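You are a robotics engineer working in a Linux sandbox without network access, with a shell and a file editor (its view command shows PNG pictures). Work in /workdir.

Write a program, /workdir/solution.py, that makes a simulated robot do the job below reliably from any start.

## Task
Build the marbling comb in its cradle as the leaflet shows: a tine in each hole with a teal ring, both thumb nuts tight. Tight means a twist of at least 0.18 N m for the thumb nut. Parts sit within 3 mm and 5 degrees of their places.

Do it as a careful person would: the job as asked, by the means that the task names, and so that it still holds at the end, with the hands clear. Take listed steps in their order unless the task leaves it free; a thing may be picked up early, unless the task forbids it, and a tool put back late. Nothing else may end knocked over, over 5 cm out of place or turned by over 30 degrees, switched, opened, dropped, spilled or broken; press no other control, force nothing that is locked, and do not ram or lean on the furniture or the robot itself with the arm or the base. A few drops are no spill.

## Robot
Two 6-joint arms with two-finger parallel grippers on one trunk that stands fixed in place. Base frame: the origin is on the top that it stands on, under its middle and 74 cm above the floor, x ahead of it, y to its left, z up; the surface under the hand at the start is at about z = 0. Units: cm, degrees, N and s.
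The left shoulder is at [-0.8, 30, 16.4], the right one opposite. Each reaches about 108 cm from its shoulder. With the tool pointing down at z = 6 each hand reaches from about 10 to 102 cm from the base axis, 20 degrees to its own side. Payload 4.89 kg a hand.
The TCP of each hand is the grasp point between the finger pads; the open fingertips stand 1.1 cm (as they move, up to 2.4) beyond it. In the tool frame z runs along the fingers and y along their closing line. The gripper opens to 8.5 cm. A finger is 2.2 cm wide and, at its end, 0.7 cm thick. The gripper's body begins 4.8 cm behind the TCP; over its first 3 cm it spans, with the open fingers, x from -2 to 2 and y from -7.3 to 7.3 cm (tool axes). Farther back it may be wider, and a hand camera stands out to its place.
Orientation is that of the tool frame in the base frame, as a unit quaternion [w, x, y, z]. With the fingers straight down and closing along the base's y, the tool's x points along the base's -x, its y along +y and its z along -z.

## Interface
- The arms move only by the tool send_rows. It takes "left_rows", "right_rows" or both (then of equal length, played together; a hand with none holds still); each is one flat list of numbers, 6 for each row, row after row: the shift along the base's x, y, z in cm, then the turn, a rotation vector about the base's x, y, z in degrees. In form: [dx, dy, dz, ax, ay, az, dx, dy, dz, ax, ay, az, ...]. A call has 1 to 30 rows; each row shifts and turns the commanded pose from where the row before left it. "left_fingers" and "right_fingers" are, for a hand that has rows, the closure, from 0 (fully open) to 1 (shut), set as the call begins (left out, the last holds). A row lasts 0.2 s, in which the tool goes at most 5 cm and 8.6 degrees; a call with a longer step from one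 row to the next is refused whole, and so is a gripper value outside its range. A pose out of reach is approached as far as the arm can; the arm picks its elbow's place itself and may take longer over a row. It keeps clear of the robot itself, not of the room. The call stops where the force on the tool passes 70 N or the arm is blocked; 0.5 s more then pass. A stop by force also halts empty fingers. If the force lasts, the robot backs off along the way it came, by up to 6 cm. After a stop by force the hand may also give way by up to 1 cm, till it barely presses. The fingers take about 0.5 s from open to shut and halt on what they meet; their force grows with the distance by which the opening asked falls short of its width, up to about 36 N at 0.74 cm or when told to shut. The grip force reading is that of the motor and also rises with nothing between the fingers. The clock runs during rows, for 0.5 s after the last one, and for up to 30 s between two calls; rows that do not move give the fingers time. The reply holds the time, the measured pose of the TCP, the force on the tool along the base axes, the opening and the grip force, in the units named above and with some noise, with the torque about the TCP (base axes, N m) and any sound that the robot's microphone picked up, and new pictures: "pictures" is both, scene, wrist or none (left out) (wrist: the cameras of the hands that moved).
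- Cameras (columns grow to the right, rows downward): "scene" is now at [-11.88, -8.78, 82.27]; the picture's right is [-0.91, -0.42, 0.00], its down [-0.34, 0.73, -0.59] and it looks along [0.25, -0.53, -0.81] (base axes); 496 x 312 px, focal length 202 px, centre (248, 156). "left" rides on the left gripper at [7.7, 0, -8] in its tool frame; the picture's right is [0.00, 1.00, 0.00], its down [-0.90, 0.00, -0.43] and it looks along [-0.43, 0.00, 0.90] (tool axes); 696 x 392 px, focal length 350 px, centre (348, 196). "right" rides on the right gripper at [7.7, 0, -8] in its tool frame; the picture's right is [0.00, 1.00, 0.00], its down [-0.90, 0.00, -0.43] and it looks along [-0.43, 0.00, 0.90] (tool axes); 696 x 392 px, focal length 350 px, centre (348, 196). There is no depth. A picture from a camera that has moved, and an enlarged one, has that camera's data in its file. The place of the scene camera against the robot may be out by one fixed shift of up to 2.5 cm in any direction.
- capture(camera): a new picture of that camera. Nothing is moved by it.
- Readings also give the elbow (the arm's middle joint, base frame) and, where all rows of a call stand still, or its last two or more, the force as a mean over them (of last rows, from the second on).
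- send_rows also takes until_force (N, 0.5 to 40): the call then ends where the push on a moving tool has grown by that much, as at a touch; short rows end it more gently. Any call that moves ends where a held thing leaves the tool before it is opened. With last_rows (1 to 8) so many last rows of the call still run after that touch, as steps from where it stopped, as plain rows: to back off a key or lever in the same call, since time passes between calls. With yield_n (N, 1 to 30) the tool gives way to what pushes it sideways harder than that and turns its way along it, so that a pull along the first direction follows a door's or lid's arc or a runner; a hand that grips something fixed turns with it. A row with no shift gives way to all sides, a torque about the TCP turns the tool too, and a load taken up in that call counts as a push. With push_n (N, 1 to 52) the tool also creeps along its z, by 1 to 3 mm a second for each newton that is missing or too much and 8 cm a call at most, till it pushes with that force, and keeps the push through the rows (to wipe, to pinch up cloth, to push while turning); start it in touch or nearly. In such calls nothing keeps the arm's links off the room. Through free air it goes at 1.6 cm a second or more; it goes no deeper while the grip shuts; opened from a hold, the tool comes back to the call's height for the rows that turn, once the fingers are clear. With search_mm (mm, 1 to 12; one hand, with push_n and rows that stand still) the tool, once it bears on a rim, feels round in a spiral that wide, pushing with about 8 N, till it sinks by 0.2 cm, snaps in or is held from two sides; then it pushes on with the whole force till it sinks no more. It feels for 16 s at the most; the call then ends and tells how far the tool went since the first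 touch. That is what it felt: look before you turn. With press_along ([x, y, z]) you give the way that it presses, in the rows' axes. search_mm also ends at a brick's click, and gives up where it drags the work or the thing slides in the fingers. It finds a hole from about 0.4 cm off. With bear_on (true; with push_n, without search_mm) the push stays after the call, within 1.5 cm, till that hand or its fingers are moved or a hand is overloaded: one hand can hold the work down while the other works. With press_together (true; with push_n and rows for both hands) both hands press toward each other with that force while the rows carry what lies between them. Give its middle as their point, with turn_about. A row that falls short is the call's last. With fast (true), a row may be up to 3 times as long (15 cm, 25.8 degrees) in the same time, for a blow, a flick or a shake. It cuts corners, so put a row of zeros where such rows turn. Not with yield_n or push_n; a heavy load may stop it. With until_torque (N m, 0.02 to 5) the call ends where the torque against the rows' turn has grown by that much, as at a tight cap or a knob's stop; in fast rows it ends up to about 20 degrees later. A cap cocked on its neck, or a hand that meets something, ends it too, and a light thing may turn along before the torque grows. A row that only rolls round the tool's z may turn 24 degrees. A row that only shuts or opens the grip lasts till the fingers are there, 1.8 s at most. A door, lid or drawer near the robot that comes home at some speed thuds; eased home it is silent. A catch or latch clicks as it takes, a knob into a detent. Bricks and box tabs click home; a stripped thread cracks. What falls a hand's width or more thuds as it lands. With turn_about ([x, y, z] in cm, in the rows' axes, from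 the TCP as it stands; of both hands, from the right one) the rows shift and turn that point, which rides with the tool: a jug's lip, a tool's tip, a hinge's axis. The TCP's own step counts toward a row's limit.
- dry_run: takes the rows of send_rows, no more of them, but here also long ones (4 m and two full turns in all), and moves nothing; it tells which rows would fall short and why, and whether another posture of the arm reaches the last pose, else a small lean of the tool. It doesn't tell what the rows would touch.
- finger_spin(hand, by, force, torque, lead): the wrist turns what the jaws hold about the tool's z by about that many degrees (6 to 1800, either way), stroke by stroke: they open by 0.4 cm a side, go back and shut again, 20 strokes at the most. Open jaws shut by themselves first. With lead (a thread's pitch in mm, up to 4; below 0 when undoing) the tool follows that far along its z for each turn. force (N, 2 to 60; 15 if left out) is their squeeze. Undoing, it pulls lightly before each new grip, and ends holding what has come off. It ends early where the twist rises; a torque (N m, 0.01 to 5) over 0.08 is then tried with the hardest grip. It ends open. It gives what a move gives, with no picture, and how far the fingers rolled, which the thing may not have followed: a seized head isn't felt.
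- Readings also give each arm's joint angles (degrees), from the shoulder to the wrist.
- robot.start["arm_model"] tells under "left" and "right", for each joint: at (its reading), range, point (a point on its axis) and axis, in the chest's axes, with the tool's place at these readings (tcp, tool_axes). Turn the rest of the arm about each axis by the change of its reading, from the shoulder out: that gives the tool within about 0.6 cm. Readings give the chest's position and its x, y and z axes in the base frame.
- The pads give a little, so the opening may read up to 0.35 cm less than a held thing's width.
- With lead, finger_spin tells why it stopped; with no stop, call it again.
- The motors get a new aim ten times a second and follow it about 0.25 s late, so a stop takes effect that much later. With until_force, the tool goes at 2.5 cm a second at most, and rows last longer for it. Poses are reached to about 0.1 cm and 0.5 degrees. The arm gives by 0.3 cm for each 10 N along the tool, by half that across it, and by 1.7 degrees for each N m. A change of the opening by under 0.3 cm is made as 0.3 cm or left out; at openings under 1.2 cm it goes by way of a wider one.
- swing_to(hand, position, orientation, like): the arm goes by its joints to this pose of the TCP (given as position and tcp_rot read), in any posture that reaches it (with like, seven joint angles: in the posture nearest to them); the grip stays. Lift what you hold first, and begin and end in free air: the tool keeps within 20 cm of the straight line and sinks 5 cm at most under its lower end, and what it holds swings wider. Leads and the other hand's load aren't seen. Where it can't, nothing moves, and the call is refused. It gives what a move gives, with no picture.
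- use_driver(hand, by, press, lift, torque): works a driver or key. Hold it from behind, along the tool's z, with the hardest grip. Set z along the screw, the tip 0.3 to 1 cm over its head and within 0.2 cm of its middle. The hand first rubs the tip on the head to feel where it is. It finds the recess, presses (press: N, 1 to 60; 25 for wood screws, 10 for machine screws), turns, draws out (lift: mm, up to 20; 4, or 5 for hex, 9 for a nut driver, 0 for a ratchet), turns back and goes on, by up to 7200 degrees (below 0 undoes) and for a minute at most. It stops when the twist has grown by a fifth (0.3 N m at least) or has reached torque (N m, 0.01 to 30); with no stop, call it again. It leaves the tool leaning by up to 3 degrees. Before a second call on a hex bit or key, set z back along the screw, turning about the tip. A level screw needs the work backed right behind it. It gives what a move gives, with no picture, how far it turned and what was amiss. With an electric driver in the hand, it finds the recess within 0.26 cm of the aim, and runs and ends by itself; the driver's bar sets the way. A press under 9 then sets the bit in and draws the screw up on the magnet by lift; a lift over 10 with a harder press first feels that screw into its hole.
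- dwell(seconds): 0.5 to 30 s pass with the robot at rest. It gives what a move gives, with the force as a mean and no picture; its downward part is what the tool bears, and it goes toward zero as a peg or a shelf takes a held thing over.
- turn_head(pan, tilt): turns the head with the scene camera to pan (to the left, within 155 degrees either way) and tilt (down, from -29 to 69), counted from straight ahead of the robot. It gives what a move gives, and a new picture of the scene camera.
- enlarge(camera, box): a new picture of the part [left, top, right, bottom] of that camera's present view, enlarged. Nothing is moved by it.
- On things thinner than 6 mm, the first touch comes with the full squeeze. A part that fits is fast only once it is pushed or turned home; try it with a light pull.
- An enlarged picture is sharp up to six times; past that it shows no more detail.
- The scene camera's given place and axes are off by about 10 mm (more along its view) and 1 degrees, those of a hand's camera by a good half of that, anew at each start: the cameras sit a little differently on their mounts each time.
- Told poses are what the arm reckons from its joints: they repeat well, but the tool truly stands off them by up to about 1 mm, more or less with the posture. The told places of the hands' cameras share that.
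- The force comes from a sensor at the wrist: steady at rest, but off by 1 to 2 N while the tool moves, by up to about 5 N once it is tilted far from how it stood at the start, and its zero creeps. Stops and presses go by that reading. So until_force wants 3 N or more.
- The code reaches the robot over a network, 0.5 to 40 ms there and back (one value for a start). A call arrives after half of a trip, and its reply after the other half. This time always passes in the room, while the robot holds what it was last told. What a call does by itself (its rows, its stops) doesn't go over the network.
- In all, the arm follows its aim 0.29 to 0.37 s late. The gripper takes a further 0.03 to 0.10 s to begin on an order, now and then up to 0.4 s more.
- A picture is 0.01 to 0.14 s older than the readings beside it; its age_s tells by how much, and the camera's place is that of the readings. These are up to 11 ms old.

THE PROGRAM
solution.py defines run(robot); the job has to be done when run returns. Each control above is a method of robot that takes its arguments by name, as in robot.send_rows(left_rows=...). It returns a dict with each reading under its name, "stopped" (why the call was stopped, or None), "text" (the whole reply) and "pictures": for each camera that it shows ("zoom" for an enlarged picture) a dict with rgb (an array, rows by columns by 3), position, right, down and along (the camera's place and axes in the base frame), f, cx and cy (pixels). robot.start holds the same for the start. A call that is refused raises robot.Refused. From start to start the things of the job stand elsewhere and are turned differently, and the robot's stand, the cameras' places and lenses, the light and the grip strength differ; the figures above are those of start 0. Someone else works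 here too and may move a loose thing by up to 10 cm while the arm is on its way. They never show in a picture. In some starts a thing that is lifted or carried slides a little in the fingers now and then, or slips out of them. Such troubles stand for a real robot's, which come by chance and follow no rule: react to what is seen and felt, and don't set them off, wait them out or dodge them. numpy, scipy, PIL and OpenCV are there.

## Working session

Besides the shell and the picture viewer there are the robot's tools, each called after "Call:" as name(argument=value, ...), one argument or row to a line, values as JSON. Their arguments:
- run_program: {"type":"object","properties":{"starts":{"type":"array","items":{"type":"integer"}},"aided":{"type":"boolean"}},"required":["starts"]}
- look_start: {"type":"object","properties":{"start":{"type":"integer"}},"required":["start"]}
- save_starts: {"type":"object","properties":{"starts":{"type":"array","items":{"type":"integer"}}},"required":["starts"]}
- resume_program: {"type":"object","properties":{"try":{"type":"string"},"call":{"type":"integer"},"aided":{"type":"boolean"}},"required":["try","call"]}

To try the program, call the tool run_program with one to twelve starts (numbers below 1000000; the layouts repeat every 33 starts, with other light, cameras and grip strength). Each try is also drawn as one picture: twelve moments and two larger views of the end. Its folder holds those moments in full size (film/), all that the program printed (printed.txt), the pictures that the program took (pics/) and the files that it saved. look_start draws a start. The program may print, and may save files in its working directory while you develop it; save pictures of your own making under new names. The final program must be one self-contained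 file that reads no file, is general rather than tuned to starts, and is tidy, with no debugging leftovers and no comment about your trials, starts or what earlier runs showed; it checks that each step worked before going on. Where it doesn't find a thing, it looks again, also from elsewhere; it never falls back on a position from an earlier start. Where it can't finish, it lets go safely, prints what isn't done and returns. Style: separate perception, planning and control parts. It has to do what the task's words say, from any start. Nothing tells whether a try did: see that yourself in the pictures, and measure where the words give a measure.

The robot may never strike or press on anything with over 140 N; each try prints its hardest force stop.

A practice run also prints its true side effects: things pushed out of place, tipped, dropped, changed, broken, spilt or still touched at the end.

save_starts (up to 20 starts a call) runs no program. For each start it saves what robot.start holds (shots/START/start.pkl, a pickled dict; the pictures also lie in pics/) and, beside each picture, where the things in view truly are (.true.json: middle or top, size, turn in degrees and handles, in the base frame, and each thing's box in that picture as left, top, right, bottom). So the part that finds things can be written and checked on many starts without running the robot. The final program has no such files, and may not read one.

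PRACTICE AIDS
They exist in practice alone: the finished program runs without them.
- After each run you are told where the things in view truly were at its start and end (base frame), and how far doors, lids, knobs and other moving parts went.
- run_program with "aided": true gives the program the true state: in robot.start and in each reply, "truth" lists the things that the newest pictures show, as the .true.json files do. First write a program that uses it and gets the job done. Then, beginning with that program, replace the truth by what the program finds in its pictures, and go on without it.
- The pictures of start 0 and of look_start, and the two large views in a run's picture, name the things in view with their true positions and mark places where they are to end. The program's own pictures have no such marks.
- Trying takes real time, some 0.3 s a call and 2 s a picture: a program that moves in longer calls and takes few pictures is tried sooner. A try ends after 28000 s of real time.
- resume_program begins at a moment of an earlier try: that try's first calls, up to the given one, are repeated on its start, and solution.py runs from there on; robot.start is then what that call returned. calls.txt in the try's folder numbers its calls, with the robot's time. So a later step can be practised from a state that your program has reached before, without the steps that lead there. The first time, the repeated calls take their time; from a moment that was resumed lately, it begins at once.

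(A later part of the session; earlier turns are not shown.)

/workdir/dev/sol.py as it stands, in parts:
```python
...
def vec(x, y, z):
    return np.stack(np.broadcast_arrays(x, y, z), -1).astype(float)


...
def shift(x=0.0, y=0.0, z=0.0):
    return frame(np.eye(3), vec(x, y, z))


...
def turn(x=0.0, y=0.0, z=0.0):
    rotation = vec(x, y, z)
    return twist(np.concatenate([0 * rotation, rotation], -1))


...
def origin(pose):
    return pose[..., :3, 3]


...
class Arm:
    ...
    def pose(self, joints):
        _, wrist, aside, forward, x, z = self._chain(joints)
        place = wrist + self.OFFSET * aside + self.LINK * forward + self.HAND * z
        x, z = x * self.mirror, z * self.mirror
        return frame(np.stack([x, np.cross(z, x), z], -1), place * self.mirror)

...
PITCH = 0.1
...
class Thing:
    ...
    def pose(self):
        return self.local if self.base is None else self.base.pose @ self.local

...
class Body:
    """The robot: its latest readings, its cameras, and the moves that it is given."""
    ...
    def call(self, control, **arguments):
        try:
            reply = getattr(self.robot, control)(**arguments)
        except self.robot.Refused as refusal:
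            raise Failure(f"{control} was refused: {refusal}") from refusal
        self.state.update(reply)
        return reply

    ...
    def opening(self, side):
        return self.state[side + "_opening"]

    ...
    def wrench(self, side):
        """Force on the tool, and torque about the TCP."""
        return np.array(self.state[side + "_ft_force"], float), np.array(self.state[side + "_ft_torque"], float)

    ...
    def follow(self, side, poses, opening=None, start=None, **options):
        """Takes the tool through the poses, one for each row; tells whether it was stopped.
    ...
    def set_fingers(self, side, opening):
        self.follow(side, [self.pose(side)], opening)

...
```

```bash
cd /workdir/runs && for s in 2 5; do echo == $s; grep -n "##" 030_start$s/trace.txt | grep -E "screw|stroke|steps|idle|failed|nut " | cut -c1-230 | awk '/stroke/{n++; last=$0; next} {if(n){print n " strokes; last " last; n=0}; print}' | cut -c1-200; done
```

```text
== 2
625:## 609 carry thumb nut left 2.0 [ 35.8 -54.6   0. ] [ 20.5 -51.4   9. ]
627:##    confirm thumb nut 1.0 1.0 [-0.08 -0.12  0.    0.   -0.    0.  ]
630:##    confirm thumb nut 1.0 1.0 [ 0.   -0.03  0.    0.    0.   -0.  ]
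668:## 652 screw right 60.0 7.1
671:##    nut 0.94 [-0.01 -0.05 -0.01  0.09 -0.16 -0.  ]
32 strokes; last 915:##    stroke 48 [ 1.1 -1.9 -2.2] -0.19
923:## 1017 carry thumb nut right 0.7 [ 49.  -12.3   0. ] [ 20.5 -30.6   9. ]
925:##    confirm thumb nut 0.95 1.0 [ 0.09 -0.05  0.   -0.    0.   -0.  ]
928:##    confirm thumb nut 0.93 1.0 [-0.02  0.01  0.   -0.    0.    0.  ]
966:## 1059 screw left 210.0 1.8
969:##    nut 0.99 [-0.01 -0.01 -0.01 -0.02  0.06 -0.  ]
9 strokes; last 1048:##    stroke 210 [-0.9 -0.5 -0.8] -0.07
1055:## 1267 screw left 210.0 1.8
1058:##    nut 0.96 [-0.01  0.01 -0.   -0.04  0.04 -0.  ]
1069:##    idle [-0.01 -0.01 -0.01  0.01 -0.01  0.01 -0.01 -0.01 -0.02]
1096:##    steps [ 0.    0.06  0.02  0.02  0.06  0.04  0.03  0.04  0.01  0.05 -0.02 -0.01  0.02 -0.   -0.01  0.03  0.   -0.01  0.06  0.04 -0.02  0.02  0.02  0.06] [-1.  -0.8 -0.4] -inf
1125:##    steps [ 0.    0.05  0.04  0.03  0.04 -0.02  0.03  0.02  0.03  0.03  0.01  0.02  0.03 -0.01  0.02  0.02  0.    0.    0.01  0.01  0.02  0.01  0.03  0.04] [-2.3 -3.8  0.3] -inf
1155:##    steps [ 0.    0.05  0.04  0.04  0.03  0.03  0.04  0.02 -0.    0.03 -0.    0.04  0.01  0.04  0.03  0.04  0.05  0.02  0.04  0.03  0.03  0.03  0.03  0.01] [-0.6 -0.7 -0.9] -inf
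1189:##    steps [ 0.    0.04  0.06  0.03  0.03  0.07  0.02  0.01  0.05  0.02  0.04  0.04  0.03  0.05  0.03  0.01 -0.01  0.12  0.12  0.14  0.14  0.11  0.16  0.18  0.18  0.19  0.22  0.19] [ 0.8 -0.2 -0
1205:##    steps [0.   0.25 0.29 0.33 0.39] [ 1.1 -3.5 -0.5] 0.22
1224:##    steps [ 0.   -0.13  0.18  0.22  0.3   0.26  0.37] [ 1.4 -5.4 -0.1] 0.24
1239:##    steps [ 0.   -0.05 -0.17  0.15  0.21  0.31] [ 1.1 -5.1 -1.1] 0.22
1257:##    steps [ 0.   -0.06 -0.12 -0.02  0.26  0.42] [ 0.1 -3.9  0. ] 0.25
1276:##    steps [ 0.    0.01 -0.09 -0.15  0.18  0.26  0.41] [ 0.5 -0.1 -0.4] 0.22
1294:##    steps [ 0.    0.1  -0.07 -0.1   0.04  0.3 ] [-1.   0.2  0.7] 0.17
1312:##    steps [ 0.    0.1  -0.01 -0.06 -0.05  0.34] [ 0.1 -0.8 -0.2] 0.2
1331:##    steps [ 0.    0.12  0.02 -0.11 -0.1   0.23  0.41] [-0.9 -1.5  0.6] 0.2
1350:##    steps [ 0.    0.15  0.06 -0.03 -0.11 -0.07  0.31] [-0.1 -0.9 -0.1] 0.21
1369:##    steps [ 0.    0.13  0.1   0.   -0.05 -0.09  0.3 ] [-1.  -0.8  0.3] 0.2
1387:##    steps [ 0.    0.16  0.13  0.08 -0.03 -0.11  0.    0.3 ] [ 0.3 -1.3  0.4] 0.21
1407:##    steps [ 0.    0.18  0.09  0.04 -0.03 -0.17  0.17  0.32] [-0.4  0.4  0.6] 0.21
1428:##    steps [ 0.    0.18  0.15  0.14  0.05  0.01 -0.08  0.    0.32] [-0.1  0.7  0.2] 0.2
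1450:##    steps [ 0.    0.18  0.2   0.15  0.12  0.05 -0.07 -0.25  0.13  0.32] [-0.7  0.8  0.3] 0.23
1472:##    steps [ 0.    0.14  0.2   0.12  0.11  0.03 -0.08 -0.14  0.2   0.32] [-0.2 -0.2  0.3] 0.23
1486:##    steps [0.   0.27] [-1.5 -1.   0.2] 0.18
1508:##    steps [ 0.    0.24  0.25  0.2   0.16  0.11 -0.   -0.06 -0.13  0.28] [-0.2 -0.7 -0.6] 0.19
1520:##    steps [0.   0.28] [ 0.6 -1.5  1. ] 0.18
1534:##    steps [0.   0.28] [-2.8 -3.9  0.9] 0.21
1547:##    steps [0.   0.36] [-0.6 -0.2  1. ] 0.21
1561:##    steps [0.   0.38] [-1.  -0.3  1.4] 0.23
1575:##    steps [0.   0.35] [-0.4 -1.8  0.6] 0.21
1589:##    steps [0.   0.35] [-0.3 -0.2  0.5] 0.23
1603:##    steps [0.   0.33] [-1.2 -3.5 -0.1] 0.18
1607:## A step failed, as the nut does not get tight.
1610:## 1881 screw left 210.0 1.8
1613:##    nut 1.0 [-0.    0.01 -0.03 -0.03  0.05  0.  ]
1624:##    idle [-0.02  0.02  0.    0.03 -0.03 -0.04 -0.04  0.   -0.02]
1650:##    steps [ 0.    0.3   0.31  0.28  0.29  0.23  0.21  0.17  0.11  0.05 -0.01 -0.16  0.12  0.4 ] [ 0.  -1.4 -0.7] 0.26
1664:##    steps [0.   0.35] [-0.5 -0.4  0.5] 0.29
1670:## 1955 screw left 45.0 7.9
1673:##    nut 0.97 [-0.08  0.08  0.05 -0.   -0.02 -0.  ]
1684:##    idle [-0.01  0.03 -0.02 -0.03  0.04 -0.02 -0.03  0.02 -0.01]
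1704:##    steps [0.   0.14 0.04 0.08 0.13 0.1  0.06 0.05 0.06 0.09 0.09 0.07 0.04 0.06] [ 0.2 -5.3 -1.2] -inf
1725:##    steps [0.   0.13 0.11 0.03 0.16 0.11 0.16 0.08 0.14 0.1  0.1  0.15 0.11 0.08 0.03] [ 0.2 -1.5 -0.7] -inf
1746:##    steps [0.   0.06 0.13 0.1  0.1  0.18 0.09 0.13 0.13 0.11 0.03 0.07 0.08 0.07 0.12] [-0.2 -5.4  1.2] -inf
1768:##    steps [0.   0.16 0.14 0.16 0.08 0.12 0.17 0.04 0.14 0.08 0.21 0.07 0.1  0.11 0.1  0.09] [-1.7  0.  -0.7] -inf
1792:##    steps [0.   0.11 0.1  0.06 0.19 0.15 0.11 0.16 0.09 0.16 0.12 0.13 0.17 0.15 0.15 0.13 0.09 0.08] [ 1.2 -4.1 -0.5] -inf
1826:##    steps [0.   0.17 0.17 0.14 0.18 0.22 0.2  0.23 0.18 0.15 0.22 0.25 0.25 0.18 0.15 0.2  0.21 0.23 0.26 0.17 0.16 0.59] [-2.4  1.1  0. ] 0.63
1832:## 2141 screw left 210.0 1.8
1835:##    nut 1.0 [ 0.01  0.02 -0.01 -0.05  0.03 -0.  ]
1846:##    idle [ 0.    0.01 -0.01  0.02 -0.02  0.    0.    0.01 -0.01]
1860:##    steps [0.   0.47] [ 0.4 -1.9  2.7] 0.38
== 5
522:## 494 carry thumb nut right 2.5 [ 29.3 -57.    0. ] [ 20.5 -51.4   9. ]
524:##    confirm thumb nut 1.0 1.0 [-0.03 -0.03  0.   -0.    0.    0.  ]
527:##    confirm thumb nut 1.0 1.0 [-0.03  0.    0.   -0.    0.   -0.  ]
562:## 524 screw right 52.5 7.3
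565:##    nut 0.95 [ 0.16  0.07  0.07  0.02 -0.07 -0.  ]
36 strokes; last 839:##    stroke 52 [-1.1  0.4  0.3] 0.34
851:## 929 carry thumb nut left 0.8 [33.2 -6.3  0. ] [ 20.5 -30.6   9. ]
853:##    confirm thumb nut 0.89 1.0 [-0.03 -0.03  0.    0.    0.   -0.  ]
856:##    confirm thumb nut 0.93 1.0 [-0.02  0.01  0.    0.   -0.   -0.  ]
891:## 960 screw left 210.0 1.8
894:##    nut 0.93 [ 0.04  0.04  0.03 -0.08  0.03  0.  ]
9 strokes; last 973:##    stroke 210 [ 1.5 -0.3  1.5] 0.05
980:## 1165 screw left 210.0 1.8
983:##    nut 0.98 [ 0.08  0.07  0.01 -0.1   0.02  0.  ]
994:##    idle [ 0.03  0.02  0.02  0.02  0.02  0.03  0.02  0.02 -0.  ]
1022:##    steps [ 0.    0.03  0.06  0.03  0.03  0.03 -0.    0.02  0.03  0.04  0.02  0.03  0.02  0.02  0.06  0.03  0.03  0.03  0.02  0.04  0.03  0.03  0.04  0.05] [-0.4 -1.7  2. ] -inf
1052:##    steps [0.   0.06 0.05 0.07 0.05 0.04 0.04 0.04 0.06 0.05 0.05 0.04 0.04 0.05 0.03 0.01 0.04 0.05 0.05 0.04 0.03 0.05 0.03 0.03] [ 0.3 -1.1  1.6] -inf
1085:##    steps [ 0.    0.06  0.05  0.03  0.03  0.03  0.05  0.05  0.04  0.04  0.06  0.02  0.05  0.05 -0.01  0.07  0.11  0.11  0.13  0.12  0.18  0.14  0.15  0.16  0.15  0.2   0.17] [ 2.2 -4.3  1.7] -i
1131:##    steps [ 0.    0.18  0.19  0.23  0.21  0.21  0.21  0.23  0.23  0.2   0.25  0.27  0.24  0.24  0.22  0.23  0.21  0.21  0.2   0.16  0.17  0.17  0.16  0.14  0.08  0.05 -0.02 -0.07 -0.05  0.22  0
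1173:##    steps [ 0.    0.2   0.2   0.18  0.12  0.08  0.08  0.05 -0.02 -0.03  0.27  0.27  0.27  0.24  0.29  0.24  0.23  0.23  0.24  0.2   0.21  0.2   0.18  0.18  0.17  0.14  0.13  0.11  0.05  0.03 -0
1186:##    steps [0.  0.3] [ 0.9 -1.2  1.5] 0.21
1198:##    steps [0.   0.28] [ 0.9 -1.1  1.6] 0.21
1209:##    steps [0.   0.27] [ 1.3 -1.3  1.5] 0.22
1223:##    steps [0.   0.29] [ 3.  -3.7  1.2] 0.24
1235:##    steps [0.   0.29] [ 2.5 -5.   1.4] 0.22
1250:##    steps [0.   0.25 0.28] [ 2.7 -5.   1.7] 0.22
1265:##    steps [0.   0.24 0.29] [ 2.6 -4.9  1.4] 0.22
1280:##    steps [0.   0.17 0.26 0.28] [ 2.3 -0.4  1.5] 0.21
1296:##    steps [0.   0.1  0.26 0.27] [ 2.1 -4.8  1.1] 0.23
1311:##    steps [ 0.   -0.02  0.27] [ 1.5 -1.1  3.6] 0.22
1327:##    steps [ 0.   -0.03  0.26  0.3 ] [ 1.  -1.   1.7] 0.24
1343:##    steps [ 0.   -0.07  0.23  0.27] [ 1.  -1.4  1.5] 0.22
1360:##    steps [ 0.   -0.04  0.17  0.23  0.29] [ 0.9 -0.6  1.4] 0.22
1376:##    steps [ 0.   -0.06  0.06  0.27] [ 1.5 -1.3  1.4] 0.24
1392:##    steps [ 0.   -0.01  0.05  0.27] [ 1.1 -0.7  1.5] 0.23
1406:##    steps [ 0.   -0.02 -0.07  0.27] [ 1.6 -1.3  1.4] 0.23
1420:##    steps [ 0.   -0.01 -0.05  0.23  0.28] [ 1.1 -0.6  1.4] 0.24
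1437:##    steps [ 0.    0.01 -0.08  0.23  0.26] [ 1.9 -4.4  1.3] 0.25
1453:##    steps [ 0.   -0.   -0.08  0.16  0.29] [ 0.8 -1.2  1.3] 0.24
1471:##    steps [ 0.   -0.01 -0.13  0.14  0.24  0.28] [ 1.4 -4.5  1. ] 0.24
1486:##    steps [ 0.    0.02 -0.04  0.05  0.28] [ 2.7 -3.5  1.6] 0.25
1500:##    steps [ 0.    0.02 -0.03  0.03  0.28] [ 1.5 -3.6  1.4] 0.24
1518:##    steps [ 0.    0.02 -0.03 -0.08  0.24  0.3 ] [ 2.6 -3.2  1.7] 0.26
1522:## A step failed, as the nut does not get tight.
1525:## 1760 screw left 210.0 1.8
1528:##    nut 1.0 [ 0.07  0.08  0.01 -0.08  0.05 -0.  ]
1539:##    idle [ 0.02  0.01 -0.    0.01  0.02 -0.    0.01  0.02 -0.  ]
1581:##    steps [ 0.    0.04 -0.03 -0.1   0.22  0.28  0.27  0.33  0.26  0.26  0.25  0.23  0.22  0.19  0.16  0.14  0.12  0.09  0.06 -0.   -0.02 -0.05  0.27  0.3   0.28  0.27  0.25  0.24  0.23  0.2   0
1624:##    steps [ 0.    0.08  0.01 -0.   -0.09  0.2   0.32  0.27  0.28  0.27  0.23  0.26  0.23  0.21  0.18  0.15  0.14  0.13  0.12  0.09  0.06  0.01 -0.01  0.04  0.3   0.31  0.31  0.25  0.24  0.26  0
1644:##    steps [ 0.    0.1   0.07  0.04 -0.03 -0.07  0.3 ] [ 0.7 -6.1  1.3] 0.26
1650:## 1909 screw left 45.0 7.9
1653:##    nut 1.0 [ 0.03  0.13  0.15 -0.06  0.01  0.  ]
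1664:##    idle [ 0.04  0.03  0.04  0.03 -0.01 -0.    0.01  0.01  0.04]
1684:##    steps [0.   0.06 0.1  0.14 0.16 0.09 0.12 0.12 0.16 0.08 0.1  0.16 0.1  0.06 0.09 0.1 ] [-0.1  0.8  0.2] -inf
1707:##    steps [0.   0.08 0.1  0.13 0.13 0.1  0.12 0.14 0.12 0.13 0.11 0.08 0.18 0.12 0.12 0.09 0.1 ] [ 0.7 -0.4  0.4] -inf
1728:##    steps [0.   0.1  0.15 0.11 0.1  0.1  0.13 0.15 0.14 0.14 0.15 0.1  0.13 0.05 0.14 0.1  0.07] [ 0.8 -0.3  0. ] -inf
1748:##    steps [ 0.    0.06  0.15  0.12  0.14  0.09  0.08  0.07 -0.   -0.04  0.12  0.13  0.11  0.08] [ 1.  -1.  -0.2] -inf
1767:##    steps [0.   0.1  0.05 0.06 0.09 0.1  0.11 0.09 0.11 0.05 0.07 0.11 0.09] [-0.1  0.5  0.4] -inf
1786:##    steps [0.   0.08 0.16 0.12 0.14 0.13 0.1  0.11 0.11 0.14 0.11 0.08 0.07 0.07 0.05] [0.  0.1 0.4] -inf
1807:##    steps [0.   0.09 0.14 0.09 0.1  0.09 0.14 0.17 0.07 0.14 0.15 0.11 0.11 0.05 0.12] [-0.2 -0.3  1.1] -inf
1829:##    steps [0.   0.08 0.08 0.14 0.08 0.13 0.15 0.15 0.1  0.12 0.17 0.11 0.12 0.08 0.09 0.09] [-0.2  0.7  0.4] -inf
1850:##    steps [0.   0.08 0.11 0.09 0.13 0.12 0.12 0.15 0.19 0.12 0.09 0.11 0.14 0.08 0.1 ] [-0.4 -0.2  1.1] -inf
1872:##    steps [0.   0.09 0.08 0.11 0.1  0.14 0.14 0.13 0.17 0.15 0.11 0.1  0.12 0.09 0.07 0.06] [ 0.3 -0.4  0.6] -inf
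1893:##    steps [0.   0.1  0.07 0.11 0.14 0.13 0.11 0.14 0.12 0.09 0.08 0.09 0.16 0.11 0.09] [-0.1 -1.   1.9] -inf
1912:##    steps [ 0.    0.04  0.1   0.06  0.07  0.06  0.02 -0.07  0.01  0.09  0.1   0.05  0.07] [ 2.  -4.   0.5] -inf
1931:##    steps [0.   0.1  0.11 0.18 0.11 0.09 0.17 0.11 0.12 0.12 0.12 0.15 0.08 0.04 0.08] [ 2.3 -4.5  1. ] -inf
1950:##    steps [ 0.    0.1   0.08  0.09  0.1   0.03  0.03 -0.02 -0.02  0.11  0.11  0.07  0.09] [0.4 0.  0.8] -inf
1973:##    steps [0.   0.1  0.09 0.12 0.16 0.13 0.11 0.16 0.14 0.15 0.12 0.14 0.1  0.11 0.05 0.05 0.04] [0.3 0.3 0.6] -inf
1993:##    steps [ 0.    0.04  0.08  0.06 -0.02 -0.01 -0.08  0.12  0.05  0.13  0.11  0.09  0.29  0.24] [0.4 0.7 0.5] -inf
2015:##    steps [ 0.    0.23  0.2   0.2   0.14  0.11  0.11  0.1   0.02 -0.01 -0.05  0.02  0.22  0.27  0.23  0.2 ] [ 0.3 -0.1  0.7] -inf
2038:##    steps [ 0.    0.2   0.17  0.22  0.15  0.16  0.11  0.07  0.04 -0.02 -0.09 -0.07  0.17  0.2   0.15  0.24  0.22] [0.  0.7 0.4] -inf
2062:##    steps [ 0.    0.24  0.19  0.2   0.14  0.15  0.13  0.14  0.12  0.1   0.02 -0.03 -0.04  0.02  0.27  0.23  0.28  0.2 ] [-0.1  0.4  0.2] -inf
2089:##    steps [ 0.    0.2   0.21  0.14  0.17  0.16  0.12  0.06  0.08  0.01 -0.04 -0.07  0.02  0.25  0.29] [0.4 0.1 0.5] 0.33
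2095:## 2425 screw left 210.0 1.8
2098:##    nut 0.99 [ 0.05  0.09  0.03 -0.07  0.07  0.  ]
2109:##    idle [ 0.    0.   -0.01  0.    0.   -0.01 -0.01 -0.02 -0.01]
2148:##    steps [ 0.    0.1   0.07  0.02 -0.02  0.06  0.35  0.33  0.3   0.28  0.27  0.25  0.23  0.19  0.2   0.18  0.13  0.13  0.13  0.08  0.07  0.01 -0.06  0.11  0.33  0.33  0.29  0.25  0.25  0.22  0
2168:##    steps [ 0.    0.11  0.04  0.04 -0.05  0.04  0.35] [ 1.5 -7.3  1.7] 0.32
```

```bash
cd /workdir/runs && for s in 030_start0 030_start23 030_start4 029_start4; do echo == $s $(grep -o "g[34][0-9]\.[0-9]" $s/trace.txt | tail -1); grep "##" $s/trace.txt | grep -E "screw|stroke|steps|failed" | sed 's/  */ /g; s/0\././g' | awk '/stroke/{n++; last=$0; next} {if(n){print n " strokes; last " last; n=0}; print}' | cut -c1-190; done; for s in 2 5 9; do grep -o " g[2345][0-9]\.[0-9]" 030_start$s/trace.txt | tail -1; done
```

```text
== 030_start0 g35.8
## 670 screw right 45.0 8.6
42 strokes; last ## stroke 45 [-1.7 -3.3 -1.2] -.15
## 1147 screw left 21.0 2.4
9 strokes; last ## stroke 210 [ .2 -.3 1.3] .05
## 1354 screw left 21.0 2.4
## steps [. .02 .02 .02 .02 .01 .03 .01 .02 .02 .03 .02 .02 .01 .03 .03 .03 .02 .01 .02 .02 .03 .02 .03] [.4 .2 1.1] -inf
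## steps [. .02 .01 .02 .01 .01 .01 .02 .02 .03 .02 .02 .01 .03 .02 .03 .03 .02 .02 .01 .03 .03 .03 .03] [-1.5 -2.4 1.3] -inf
## steps [. .03 .02 .02 .03 .05 .07 .1 .1 .11 .11 .15 .14 .2 .2 .2 .25 .25 .22 .3 .2 .23 .22 .24 .25 .31 .25 .32 .25 .31 .29 .33 .28 .37] [-2.3 -2.1 1.9] .23
## steps [. .29 .28 .31 .24 .37] [-1.9 -2.7 1.4] .23
## steps [. .32] [ 1.3 -4.5 .7] .24
## steps [. .3] [ .3 -.3 1. ] .19
## steps [. .23 .32] [.3 .9 2.2] .19
## steps [. .21 .27] [ 1.3 -4.1 1.4] .18
## steps [. .15 .25 .33] [ .6 -.6 .8] .21
## steps [. .05 .3 ] [ .9 -3.8 1. ] .22
## steps [ . -. .3] [-.2 -5.4 1. ] .2
## steps [ . -.03 .33] [-.5 -6.4 .6] .21
## steps [ . -.03 .29] [-.9 -5.9 2.3] .18
## steps [ . -.03 .26 .27] [-.3 -6.2 1.5] .2
## steps [ . -.13 .18 .25 .36] [ 1.4 -3.5 1.4] .24
## steps [ . -.09 .08 .28] [-.7 -4.8 1.7] .21
## steps [ . -.08 .04 .26] [-1. -6.2 1.6] .19
## steps [ . -.13 .02 .28] [ .2 -.2 1.7] .2
## steps [ . -.02 -.01 .25 .25 .22 .37] [-.3 -6. 1. ] .26
## steps [ . .06 -.02 -.13 .25 .33] [-.6 -6.4 1.6] .22
## steps [ . .09 .02 -.08 .24 .33] [ 1.4 -3.3 1.2] .23
## steps [ . .08 .03 -.11 .16 .24 .25 .38] [-.1 -6.1 1.3] .27
## 1836 screw right 37.5 1.4
## steps [. .13 .13 .17 .19 .13 .02 . .1 .01 .11 .11 .02] [-.5 -3. -.4] -inf
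## steps [. .1 .16 .2 .18 .1 .1 .06 .08 .02 .11 .11] [-2.2 -3.7 -.6] -inf
## steps [. .27 .16 .22 .14 .16 .11 .18 .16 .13 .16 .07 .06 .05 .01] [-2.8 -1.2 .3] -inf
## steps [ . .07 .23 .17 .11 .1 .18 .08 .11 .07 .1 -.06] [-1.6 -4.8 -.4] -inf
## steps [ . .11 .24 .2 .22 .15 .08 .19 .05 .03 -.02 .05 -. ] [-1.4 -4.8 -.8] -inf
## steps [ . .11 .17 .17 .2 .21 .13 .07 .07 .05 .06 .01 -.03] [-1.1 -4.4 -.1] -inf
## steps [ . .15 .22 .14 .11 .17 .17 .18 .11 .1 -.02 .13 .04 -.02] [-1.5 -4.2 .1] -inf
## steps [. .25 .18 .21 .17 .22 .14 .13 .2 .1 .05 .18 .17 .18 .05 .1 ] [-.8 -3.2 .1] -inf
## steps [. .1 .09 .08 .11 .21 .07 .22 .17 .11 .1 .2 ] [-1.1 -4.3 -.1] -inf
## steps [. .53] [-2.1 . -1.1] .27
## 2074 screw left 21.0 2.4
## steps [ . -.11 .21 .38] [.2 .9 2.4] .3
== 030_start23 g41.9
## 391 screw left 21.0 1.8
9 strokes; last ## stroke 210 [.7 .3 1.1] .04
## 641 screw right 21.0 1.8
9 strokes; last ## stroke 210 [-3.1 -1.5 .6] .05
## 846 screw right 21.0 1.8
## steps [. .03 .03 .02 .01 .02 .04 .04 .04 .03 .04 .05 .06 .06 .04 .04 .04 .05 .03 .06 .03 .06 .03 .05] [-.6 1.5 . ] -inf
## steps [ . .04 .03 .02 .04 .04 .04 -. .04 .04 .02 .05 .04 .06 .05 .06 .03 .04 .04 .05 .04 .03 .05 .05] [-.7 2.5 .2] -inf
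## steps [. .05 .05 .04 .04 .07 .03 .05 .06 .05 .05 .04 .05 .08 .04 .06 .06 .05 .05 .05 .07 .09 .09 .07] [-.7 1. . ] -inf
## steps [ . .05 -.06 .07 .1 .14 .11 .16 .14 .11 .15 .16 .15 .19 .26 .21 .21 .19 .26 .23 .23 .2 .24 .28 .26 .27 .28 .32 .32 .32 .4 ] [-.2 -4.3 2.3] .22
## steps [ . .21 .25 .24 .23 .19 .18 .15 .13 .06 -.04 -.07 .24 .26 .25 .25 .34] [ .6 -.4 -.6] .2
## steps [. .35] [-.9 .3 -.3] .22
## steps [. .42] [ .1 -.6 -.3] .27
## 1095 screw left 21.0 1.8
## steps [ . .09 .07 -.06 .05 .12 .07 .1 .09 .1 .07 .13 .13 .15 .15 .14 .18 .11 .13 .16 .18 .13 .13 .12 .15 .1 .19 .16 .12 .1 .21 .17] [ 3.2 .5 -.1] -inf
## steps [. .11 .1 .21 .12 .18 .2 .18 .24 .12 .02 .16 .15 .16 .14 .11 .19 .25 .23 .2 .2 .13 .24 .19 .19 .22 .21 .22 .15 .21 .17 .17 .19 .11 .23 .13 .16 .1 .13] [ 3.2 -1.1 .1] -inf
## steps [. .24 .2 .2 .16 .11 .24 .17 .24 .21 .24 .26 .18 .17 .22 .22 .24 .27 .27 .15 .21 .19 .23 .19 .16 .22 .25 .23 .18 .33 .19 .23 .17 .28 .11 .25 .35 .29 .41] [3. 2.1 .3] .14
## steps [ . .29 .16 .24 .22 .26 .21 .17 .25 .11 .28 .13 .21 .17 .18 .09 .19 .18 .24 .08 .15 .14 .1 .05 -.1 -.09 .17 .45] [.4 .8 1.7] .33
## 1317 screw right 21.0 1.8
## steps [. .45] [ 1. -.8 .5] .34
== 030_start4 g41.9
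## 459 screw right 6.0 6.6
32 strokes; last ## stroke 48 [-.3 -3.1 2.8] -.21
## 849 screw left 21.0 1.8
9 strokes; last ## stroke 210 [ .5 -.2 .7] .01
## 1055 screw left 21.0 1.8
## steps [. .03 .02 .02 .01 .02 .04 .02 .02 .04 .06 .05 .02 .03 .05 .03 .03 .05 .04 .05 .06 .05 .04 .06] [ . -.2 -.2] -inf
## steps [. .03 .01 .01 .02 .03 .03 .02 .04 .04 .05 .05 .04 .03 .04 .06 .03 .06 .04 .03 .05 .02 .04 .04] [ .5 -.4 . ] -inf
## steps [. .01 .02 .03 .04 .08 .11 .1 .12 .1 .16 .14 .15 .17 .23 .17 .19 .17 .2 .2 .21 .22 .26 .25 .29 .28 .28 .33 .3 .3 .31 .32 .38] [ 2.9 -3.9 -.7] .22
## steps [. .34] [ .8 -2.1 4.1] .2
## steps [. .34] [ 1.8 -5.3 -.4] .23
## steps [. .42] [ .7 -5.7 -.9] .24
## steps [. .37] [.9 . 3.5] .2
## steps [. .36] [-.8 -3.5 -.2] .23
## steps [. .27] [ .1 -.2 2.9] .18
## steps [. .23 .3 ] [-1.5 -3.6 1. ] .19
## steps [. .18 .16 .33] [-.3 -.5 -.5] .23
## steps [. .07 .31] [-.3 -5.9 .6] .21
## steps [. .1 .34] [-.7 -3.9 .2] .16
## steps [ . -.01 .25 .39] [ .5 -6.4 -.1] .23
## steps [ . -.08 .13 .29] [ 1. -3.2 -.2] .24
## steps [ . -.09 .19 .16 .27] [ .8 -3.3 -.1] .23
## steps [ . -.04 .16 .27] [ 1.1 -2. -.9] .09
## steps [ . -.06 .15 .25 .22 .33] [ 1.4 -2.2 . ] .23
## steps [ . .02 -.04 .23 .25 .34] [-2. -2.8 1.8] .26
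## steps [. .09 .05 .07 .33] [ .8 -4. -.3] .25
## steps [. .1 .01 . .25 .37] [ .2 -4.3 -.5] .3
## 1491 screw right 6.0 6.6
## steps [. .02 .1 .09 .08 .04 .07 .07 .07 .12 .07 .08 .07 .11 .11 .16 .14] [ 1. -3.1 3.2] -inf
## steps [. .05 .08 .03 .1 .13 .06 .12 .09 .06 .16 .13 .1 .1 .15 .06 .11 .13] [ 2.6 -6.4 2.9] -inf
## steps [. .12 .1 .16 .12 .11 .11 .12 .07 .17 .11 .08 .07 .03 .07 .17 .18 .11 . ] [ .6 -3.6 3.1] -inf
## steps [ . .02 .06 .09 .1 .05 .07 .12 .14 .1 .09 .18 .07 -. .13 .06 .1 .09] [ .6 -3.1 2.8] -inf
## steps [ . -.03 .06 .08 .06 .02 .08 .08 .05 .11 .12 .07 .01 .08 .11 .03 .05] [ 2.8 -6.2 3.4] -inf
## steps [ . -. .13 .06 -.04 .11 .08 .03 .08 .17 .1 .27 .33 .48] [ 1. -2.4 2.5] .4
## 1692 screw left 21.0 1.8
## steps [ . -.07 -.1 -.04 .3 .44] [ .8 -4. -.6] .34
== 029_start4 g41.3
## A step failed, as no hand can turn the nut.
## 477 screw left 21.0 1.9
9 strokes; last ## stroke 210 [ 4.7 -1.6 -.2] -.02
## 683 screw left 21.0 1.9
## steps [ . .03 .03 .03 .02 .01 .03 .03 .02 -.02 -. -. .02 .02 -.03 .05] [ .2 -1.5 .1] -inf
## steps [ . .01 -.01 .02 .01 .01 .07 .03 .01 .05 .05 . -.02 .03 .02 .01] [ .2 -.2 -.2] -inf
## steps [ . .01 -.02 .02 .05 .02 .02 .03 -.03 .02 -.05 -.02 .02 . .02 .01] [-.5 .5 .4] -inf
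## steps [ . .01 -.01 -.01 . .01 -.01 -.01 .01 .02 . -.01 .04 -.05 .04 .04] [1.3 1.9 1. ] -inf
## steps [ . .01 . -.02 .06 .01 .02 .03 .03 .02 -.02 .03 .01 .02 .03 .01] [-.6 -.5 .6] -inf
## steps [ . .03 .03 -. .01 -.01 -.05 .01 -. .03 .05 .04 .07 .02 .04 .05] [ 1.5 -3. .1] -inf
## steps [. .03 .03 .03 .06 .04 .05 .07 .05 .06 .06 .06 .07 .05 .09 .08] [ .6 -.8 .5] -inf
## steps [ . .04 .02 .02 .01 .06 .01 .06 .06 -.02 .07 .04 .04 .07 .03 .06] [ .8 . -.2] -inf
## steps [ . -. .03 .05 .01 .04 .02 .53] [ 2.5 -.7 .9] .54
## A step failed, as no hand can turn the nut.
## 952 screw left 21.0 1.9
## steps [. .41] [3.4 1.8 2.1] .36
## A step failed, as no hand can turn the nut.
## 1004 screw left 21.0 1.9
## steps [. .37] [2.5 2.7 1.7] .37
## A step failed, as no hand can turn the nut.
 g45.1
 g20.9
 g40.3
```

```bash
cd /workdir/runs && grep -h -i -E "sound|heard" 030_start*/trace.txt | sed 's/.*\(sound\|heard\)/\1/I' | sort | uniq -c | head; for s in 2 0 23 4 5 9; do echo $s $(grep -E "fingers': 1.0" 030_start$s/trace.txt | grep -o -E "send_rows [lr]| g[0-9.]*" | paste - - | awk '{s[$2]+=substr($3,2); n[$2]++} END{for(k in s) print k, s[k]/n[k]}'); done; grep -n "1692 screw" 030_start4/trace.txt; awk '/1491 screw/{f=1} f' 030_start4/trace.txt | awk '/1692 screw/{exit} {print}' | tail -32 | cut -c1-220
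```

```text
2 l 44.7389 r 44.8474
0 l 35.7641 r 35.831
23 l 41.7412 r 41.8217
4 l 41.7667 r 41.6705
5 l 20.7957 r 20.77
9 l 40.7125 r 40.2133
1448:## 1692 screw left 210.0 1.8
1181 1649.7 send_rows r n1 d[0.03 0.05 -0.04 0.12 -0.25 -0.25]  p[21.16 -44.87 10.93] F[-2.5 -2.6 0.8] T[0.23 -0.27 0.14] o3.8 g0.0 
1182 1650.5 send_rows r n1 d[-0.02 -0.03 0.05 0.12 -0.25 -0.25]  p[21.17 -44.89 11.03] F[-2.3 -2.5 0.7] T[0.23 -0.25 0.11] o3.8 g0.1 
1183 1651.6 send_rows r n1 d[0.0 0.0 0.0 0.0 0.0 0.0] {'right_fingers': 1.0} p[21.19 -44.85 11.06] F[-1.5 -1.0 1.5] T[0.24 -0.21 0.07] o2.52 g42.3 
1184 1652.8 send_rows r n3 d[0.1 -0.04 0.0 0.0 -0.0 -4.0]  p[21.23 -44.85 11.06] F[0.6 1.4 0.7] T[0.25 -0.35 0.12] o2.44 g41.6 
1185 1654.0 send_rows r n3 d[0.09 -0.05 0.0 -0.0 0.0 -4.0]  p[21.37 -44.93 11.06] F[0.5 0.0 0.3] T[0.1 -0.42 0.21] o2.44 g41.6 
1186 1655.1 send_rows r n2 d[0.04 -0.03 0.0 -0.0 -0.0 -2.0]  p[21.4 -44.97 11.06] F[0.4 0.3 1.0] T[0.26 -0.29 0.11] o2.44 g42.3 
1187 1656.3 send_rows r n3 d[0.09 -0.06 0.0 -0.0 -0.0 -4.0]  p[21.46 -45.04 11.07] F[1.8 0.7 1.5] T[0.25 -0.32 -0.03] o2.4 g42.5 
1188 1657.6 send_rows r n3 d[0.08 -0.07 0.0 -0.0 -0.0 -4.0]  p[21.56 -45.11 11.07] F[1.5 -0.1 1.3] T[0.18 -0.35 0.08] o2.4 g41.6 
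1189 1658.8 send_rows r n3 d[0.08 -0.07 0.0 -0.0 -0.0 -4.0]  p[21.65 -45.19 11.05] F[-0.2 -2.9 1.8] T[0.23 -0.21 0.02] o2.4 g42.4 
1190 1660.1 send_rows r n3 d[0.07 -0.08 0.0 0.0 -0.0 -4.0]  p[21.72 -45.29 11.05] F[2.4 -0.7 1.7] T[0.25 -0.32 -0.07] o2.4 g41.8 
1191 1661.3 send_rows r n3 d[0.07 -0.08 0.0 -0.0 0.0 -4.0]  p[21.77 -45.38 11.08] F[3.2 -3.0 1.9] T[0.23 -0.47 -0.01] o2.4 g41.2 
1192 1662.5 send_rows r n3 d[0.06 -0.09 0.0 0.0 0.0 -4.0]  p[21.86 -45.45 11.06] F[2.9 -3.5 2.9] T[0.19 -0.42 0.05] o2.4 g41.7 
1193 1663.6 send_rows r n2 d[0.03 -0.04 0.0 0.0 0.0 -2.0]  p[21.88 -45.5 11.07] F[3.4 -2.6 1.8] T[0.17 -0.38 -0.04] o2.4 g41.5 
1194 1664.8 send_rows r n3 d[0.05 -0.09 0.0 -0.0 -0.0 -4.0]  p[21.93 -45.58 11.07] F[2.7 -5.5 3.7] T[0.16 -0.23 0.14] o2.4 g42.0 
1195 1665.9 send_rows r n2 d[0.02 -0.05 0.0 -0.0 0.0 -2.0]  p[21.91 -45.63 11.07] F[3.1 -2.8 3.8] T[0.23 -0.3 0.16] o2.4 g41.7 
1196 1666.9 send_rows r n2 d[0.02 -0.05 0.0 -0.0 0.0 -2.0]  p[21.96 -45.66 11.05] F[1.1 -2.2 3.2] T[0.24 -0.2 0.28] o2.44 g42.2 
1197 1667.9 dwell
1198 1668.9 dwell
1199 1669.9 dwell
1200 1671.0 send_rows r n1 d[0.0 0.0 0.0 0.0 0.0 0.0] {'right_fingers': 0.55} p[21.96 -45.69 11.05] F[0.1 -2.3 2.5] T[0.21 -0.25 -0.23] o3.8 g0.1 
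1201 1672.0 dwell
1202 1673.0 dwell
1203 1674.0 dwell
##    steps [ 0.   -0.    0.13  0.06 -0.04  0.11  0.08  0.03  0.08  0.17  0.1   0.27  0.33  0.48] [ 1.  -2.4  2.5] 0.4
1204 1674.8 send_rows r n1 d[0.0 0.0 0.0 0.0 0.0 0.0] {'right_fingers': 0.55} p[21.96 -45.69 11.05] F[0.1 -2.2 2.6] T[0.2 -0.25 -0.22] o3.8 g0.0 
1205 1676.3 send_rows r n4 d[-0.19 0.31 0.0 -0.0 0.0 14.0]  p[21.76 -45.39 11.04] F[-0.9 -2.6 2.0] T[0.27 -0.27 -0.17] o3.8 g0.1 
1206 1678.7 send_rows r n9 d[5.64 4.27 5.56 0.0 0.0 0.0]  p[27.36 -41.1 16.6] F[-0.7 -2.4 2.0] T[0.24 -0.25 -0.17] o3.8 g0.0 
1207 1678.7 dry_run
1208 1686.1 send_rows r n30 d[-37.2 29.3 18.8 52.76 48.92 198.98]  p[-9.89 -11.86 35.38] F[-1.4 0.1 -0.4] T[-0.04 -0.23 0.02] o3.8 g0.0 
1209 1688.3 send_rows r n8 d[-14.79 -3.95 1.27 3.3 8.41 44.75]  p[-24.65 -15.75 36.58] F[-0.3 0.0 0.2] T[-0.03 -0.07 0.0] o3.8 g0.1 
1210 1688.3 dry_run
1211 1692.5 send_rows l n18 d[-23.07 -52.18 -16.63 -10.24 -7.52 -104.69]  p[20.99 -23.59 19.98] F[0.6 0.4 -0.4] T[-0.06 0.09 -0.05] o3.8 g0.0 
```

```bash
cd /workdir/runs && grep -n -B12 "steps \[0.   0.01 0.02 0.03 0.04 0.08" 030_start4/trace.txt | cut -c1-200; grep -A3 "1055 screw" 030_start4/trace.txt; awk '/1692 screw/{f=1} f' 030_start4/trace.txt | sed -n 15,36p | cut -c1-200; sed -n 1,3p 030_start4/calls.txt | cut -c1-200
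```

```text
981-773 1185.3 send_rows l n2 d[0.01 0.0 -0.0 0.0 0.0 -2.0]  p[20.39 -25.37 11.19] F[2.5 -4.6 -0.5] T[-0.07 -0.02 0.25] o2.44 g41.8 
982-774 1186.3 send_rows l n2 d[0.01 0.0 -0.0 -0.0 -0.0 -2.0]  p[20.39 -25.36 11.2] F[2.1 -3.3 -0.1] T[-0.17 0.0 0.25] o2.44 g41.6 
983-775 1187.4 send_rows l n2 d[0.01 0.0 -0.0 0.0 -0.0 -2.0]  p[20.38 -25.37 11.2] F[1.3 -2.4 1.2] T[-0.13 0.08 0.26] o2.44 g42.0 
984-776 1188.4 send_rows l n2 d[0.01 0.0 -0.0 -0.0 -0.0 -2.0]  p[20.38 -25.36 11.2] F[2.0 -2.4 1.3] T[-0.11 0.11 0.27] o2.44 g42.2 
985-777 1189.5 send_rows l n2 d[0.01 0.0 -0.0 -0.0 -0.0 -2.0]  p[20.38 -25.36 11.2] F[3.9 0.5 1.2] T[-0.17 -0.05 0.34] o2.44 g41.8 
986-778 1190.5 dwell
987-779 1191.5 dwell
988-780 1192.5 dwell
989-781 1194.4 send_rows l n1 d[0.0 0.0 0.0 0.0 0.0 0.0] {'left_fingers': 0.55} p[20.38 -25.36 11.2] F[0.4 0.0 -0.7] T[-0.02 0.06 -0.04] o3.8 g0.1 
990-782 1195.4 dwell
991-783 1196.4 dwell
992-784 1197.4 dwell
993:##    steps [0.   0.01 0.02 0.03 0.04 0.08 0.11 0.1  0.12 0.1  0.16 0.14 0.15 0.17 0.23 0.17 0.19 0.17 0.2  0.2  0.21 0.22 0.26 0.25 0.29 0.28 0.28 0.33 0.3  0.3  0.31 0.32 0.38] [ 2.9 -3.9 -0.7] 
## 1055 screw left 210.0 1.8
671 1055.3 capture
672 1055.3 enlarge
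##    nut 0.96 [ 0.07  0.13  0.06 -0.06  0.03  0.  ]
##    idle [-0.04 -0.03 -0.03 -0.04 -0.04 -0.04 -0.05 -0.03 -0.07]
1224 1715.4 send_rows l n13 d[-0.22 -0.22 0.0 0.0 0.0 90.0]  p[20.3 -25.48 11.24] F[-0.8 -0.1 -0.5] T[0.0 -0.13 -0.03] o3.8 g0.0 
1225 1716.2 send_rows l n1 d[0.04 -0.02 -0.03 0.2 0.06 0.25]  p[20.3 -25.48 11.23] F[-0.6 -0.1 -0.5] T[0.0 -0.1 -0.04] o3.8 g0.1 
1226 1717.1 send_rows l n1 d[0.04 -0.02 -0.02 0.19 0.06 0.37]  p[20.37 -25.53 11.21] F[-0.2 -0.2 -0.6] T[0.0 -0.04 -0.03] o3.8 g0.1 
1227 1717.9 send_rows l n1 d[-0.03 0.03 -0.0 -0.56 0.05 -0.17]  p[20.37 -25.53 11.22] F[-0.3 -0.3 -0.8] T[0.01 -0.06 -0.02] o3.8 g0.2 
1228 1719.0 send_rows l n1 d[0.0 0.0 0.0 0.0 0.0 0.0] {'left_fingers': 1.0} p[20.37 -25.53 11.24] F[-1.5 1.9 2.5] T[0.1 -0.13 -0.03] o2.56 g42.0 
1229 1720.2 send_rows l n3 d[0.0 0.02 0.0 0.0 0.0 -4.0]  p[20.36 -25.52 11.22] F[-0.7 0.9 3.2] T[0.16 -0.09 -0.1] o2.52 g42.0 
1230 1721.4 send_rows l n3 d[0.0 0.02 0.0 0.0 0.0 -4.0]  p[20.35 -25.49 11.2] F[-0.2 -1.9 -0.8] T[0.12 -0.11 -0.14] o2.48 g42.3 
1231 1722.7 send_rows l n3 d[0.0 0.02 0.0 -0.0 0.0 -4.0]  p[20.39 -25.49 11.21] F[0.3 -0.7 -0.8] T[-0.14 -0.06 -0.07] o2.44 g42.1 
1232 1723.9 send_rows l n3 d[0.0 0.01 0.0 0.0 -0.0 -4.0]  p[20.4 -25.47 11.21] F[1.3 -4.9 -0.7] T[-0.1 -0.18 0.26] o2.4 g41.4 
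1233 1725.0 send_rows l n2 d[0.0 0.01 -0.0 -0.0 -0.0 -2.0]  p[20.38 -25.46 11.21] F[0.6 -2.7 -0.8] T[-0.04 -0.11 0.4] o2.44 g41.9 
1234 1726.0 dwell
1235 1727.0 dwell
1236 1728.0 dwell
1237 1729.8 send_rows l n1 d[0.0 0.0 0.0 0.0 0.0 0.0] {'left_fingers': 0.55} p[20.35 -25.47 11.2] F[-0.4 -0.3 -0.6] T[0.03 -0.09 -0.03] o3.8 g0.0 
1238 1730.9 dwell
1239 1731.9 dwell
1240 1732.9 dwell
##    steps [ 0.   -0.07 -0.1  -0.04  0.3   0.44] [ 0.8 -4.  -0.6] 0.34
1241 1733.7 send_rows l n1 d[0.0 0.0 0.0 0.0 0.0 0.0] {'left_fingers': 0.55} p[20.35 -25.48 11.2] F[-0.2 -0.2 -0.8] T[0.02 -0.08 -0.04] o3.8 g0.0 
1242 1737.0 send_rows l n13 d[0.27 0.14 0.0 0.0 0.0 -87.0]  p[20.61 -25.29 11.23] F[0.8 0.1 -0.7] T[-0.04 0.1 -0.06] o3.84 g0.0 
1243 1739.4 send_rows l n9 d[0.45 1.79 8.81 0.0 0.0 0.0]  p[21.09 -23.42 19.99] F[0.8 0.3 -1.2] T[-0.08 0.12 -0.06] o3.84 g0.0 
1 0.0 s capture
2 0.1 s capture
3 2.9 s dry_run
```

```bash
cd /workdir/dev && cat > exp_tw.py <<'EOF'

def run(robot):
    import builtins
    np.set_printoptions(suppress=True, linewidth=220, precision=2)
    body = Body(robot)
    side, centre, legs = SIDE, np.array(CENTRE), LEGS
    start = body.pose(side)
    def tool(a):
        return shift(*centre, -PITCH * a / 360) @ turn(z=-a) @ shift(*-centre, 0) @ start
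    def tw():
        f, t = body.wrench(side)
        lever = (origin(body.pose(side)) - vec(*centre, 0)) / 100
        return t[2] + np.cross(lever, f)[2]
    def truth():
        r = body.call("capture", camera=side)
        for t in r.get("truth", []):
            if 'nut' in str(t.get('name', t.get('what', ''))) or 'handle' in str(t.get('name', t.get('what', ''))):
                print({k: v for k, v in t.items() if k not in ('box', 'size', 'handles')})
        if not hasattr(truth, 'd'):
            truth.d = 1; print(str(r.get("truth"))[:300])
    a = 0.0
    truth()
    for step, count in legs:
        out = []
        for _ in range(count):
            body.follow(side, [tool(a + step / 2), tool(a + step)], start=tool(a)); a += step
            out.append((tw(), body.opening(side), body.wrench(side)[0][2]))
        out = np.array(out)
        print('to', a, 'tw', ' '.join(f'{x:.2f}' for x in out[:, 0]), '| open', out[:, 1].min(), out[:, 1].max(), 'Fz', out[-1, 2])
        truth()
    body.set_fingers(side, 3.8); print('open', tw())
EOF
(cat sol.py; echo "SIDE='left'; CENTRE=(20.5,-25.55); LEGS=[(3,18),(3,18),(-3,18),(-3,18)]"; cat exp_tw.py) > ../solution.py
```

```text
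(no output)
```

Call:
resume_program(
  try="030_start4",
  call=780,
  aided=true,
)

```text
start 4: the program ran to its end; ended at 1271 s after 78 calls; force stops 0; side effects: none; picture: runs/031_start4/film.png
truly, at the start (base frame, cm): comb spine middle [27.0, -16.1, 2.4], turned 14.0 degrees; comb tine middle [21.1, 1.7, 3.3], turned -84.0 degrees; comb tine middle [21.4, -2.3, 3.3], turned -84.0 degrees; comb tine middle [21.7, -6.3, 3.3], turned -84.0 degrees; comb tine middle [20.5, -62.8, 3.3], turned -67.0 degrees; comb handle bar middle [53.1, -68.4, 1.8], turned -123.0 degrees; thumb nut middle [31.5, -1.7, 0.7], turned -112.0 degrees; thumb nut middle [31.0, -53.9, 0.7], turned 147.0 degrees; comb leaflet middle [53.2, -27.2, 13.3], turned -96.0 degrees; tine holder middle [21.4, -2.3, 1.4], turned -86.0 degrees; walnut bow tie middle [34.0, 14.5, 0.7], turned 8.0 degrees; tine holder middle [22.2, -66.4, 1.4], turned -65.0 degrees; walnut bow tie middle [28.5, 14.5, 0.7], turned 3.0 degrees
truly, at the end (base frame, cm): comb spine middle [20.5, -36.0, 7.2], turned 90.0 degrees; comb handle bar middle [20.5, -35.9, 9.0], turned 90.0 degrees; thumb nut middle [20.5, -25.6, 9.1], turned -107.0 degrees; thumb nut middle [20.5, -46.4, 9.2], turned 5.0 degrees; tine holder middle [21.4, -2.3, 1.4], turned -86.0 degrees; comb leaflet middle [53.2, -27.2, 13.3], turned -96.0 degrees; tine holder middle [22.2, -66.4, 1.4], turned -65.0 degrees
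e bar', 'centre': [20.5, -35.9, 9.0], 'yaw': 90.0, 'tilt': 1, 'foot_top_z': [7.1, 10.9]}
{'name': 'thumb nut', 'centre': [20.5, -25.5, 9.1], 'yaw': -171.0, 'tilt': 0, 'foot_top_z': [8.4, 9.8]}
{'name': 'thumb nut', 'centre': [20.5, -46.4, 9.2], 'yaw': 4.0, 'tilt': 0, 'foot_top_z': [8.5, 9.9]}
{'name': 'walnut bow tie', 'centre': [28.5, 14.5, 0.7], 'yaw': 3.0, 'tilt': 0, 'foot_top_z': [0.0, 1.4]}
{'name': 'walnut bow tie', 'centre': [34.0, 14.5, 0.7], 'yaw': 8.0, 'tilt': 0, 'foot_top_z': [0.0, 1.4]}
to 108.0 tw 0.08 -0.09 -0.10 0.17 0.41 0.38 0.53 0.50 0.48 0.46 0.46 0.46 0.41 0.35 0.37 0.32 0.32 0.24 | open 2.4 2.6 Fz 0.0
{'name': 'comb handle bar', 'centre': [20.3, -35.9, 9.1], 'yaw': 90.0, 'tilt': 2, 'foot_top_z': [7.2, 11.0]}
{'name': 'thumb nut', 'centre': [20.3, -25.5, 9.2], 'yaw': 176.0, 'tilt': 2, 'foot_top_z': [8.4, 9.9]}
{'name': 'thumb nut', 'centre': [20.3, -46.3, 9.3], 'yaw': 4.0, 'tilt': 2, 'foot_top_z': [8.5, 10.0]}
{'name': 'walnut bow tie', 'centre': [28.5, 14.5, 0.7], 'yaw': 3.0, 'tilt': 0, 'foot_top_z': [0.0, 1.4]}
{'name': 'walnut bow tie', 'centre': [34.0, 14.5, 0.7], 'yaw': 8.0, 'tilt': 0, 'foot_top_z': [0.0, 1.4]}
to 54.0 tw -0.31 -0.26 -0.26 -0.27 -0.21 -0.17 -0.18 -0.20 -0.10 -0.06 -0.01 -0.26 -0.38 -0.41 -0.32 -0.37 -0.33 -0.35 | open 2.4 2.6 Fz -0.2
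{'name': 'comb handle bar', 'centre': [20.5, -35.9, 9.0], 'yaw': 91.0, 'tilt': 1, 'foot_top_z': [7.1, 10.9]}
{'name': 'thumb nut', 'centre': [20.5, -25.6, 9.1], 'yaw': -163.0, 'tilt': 0, 'foot_top_z': [8.4, 9.8]}
{'name': 'thumb nut', 'centre': [20.5, -46.4, 9.2], 'yaw': 5.0, 'tilt': 0, 'foot_top_z': [8.5, 9.9]}
{'name': 'walnut bow tie', 'centre': [28.5, 14.5, 0.7], 'yaw': 3.0, 'tilt': 0, 'foot_top_z': [0.0, 1.4]}
{'name': 'walnut bow tie', 'centre': [34.0, 14.5, 0.7], 'yaw': 8.0, 'tilt': 0, 'foot_top_z': [0.0, 1.4]}
to 0.0 tw -0.29 -0.32 -0.35 -0.29 -0.27 -0.27 -0.25 -0.38 -0.26 -0.22 -0.21 -0.21 -0.22 -0.18 -0.17 -0.15 -0.13 -0.13 | open 2.44 2.44 Fz 0.6
{'name': 'comb handle bar', 'centre': [20.5, -35.9, 9.0], 'yaw': 90.0, 'tilt': 0, 'foot_top_z': [7.2, 10.9]}
{'name': 'thumb nut', 'centre': [20.4, -25.6, 9.1], 'yaw': -108.0, 'tilt': 0, 'foot_top_z': [8.4, 9.8]}
{'name': 'thumb nut', 'centre': [20.5, -46.4, 9.2], 'yaw': 5.0, 'tilt': 0, 'foot_top_z': [8.5, 9.9]}
{'name': 'walnut bow tie', 'centre': [28.5, 14.5, 0.7], 'yaw': 3.0, 'tilt': 0, 'foot_top_z': [0.0, 1.4]}
{'name': 'walnut bow tie', 'centre': [34.0, 14.5, 0.7], 'yaw': 8.0, 'tilt': 0, 'foot_top_z': [0.0, 1.4]}
open -0.04063
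```

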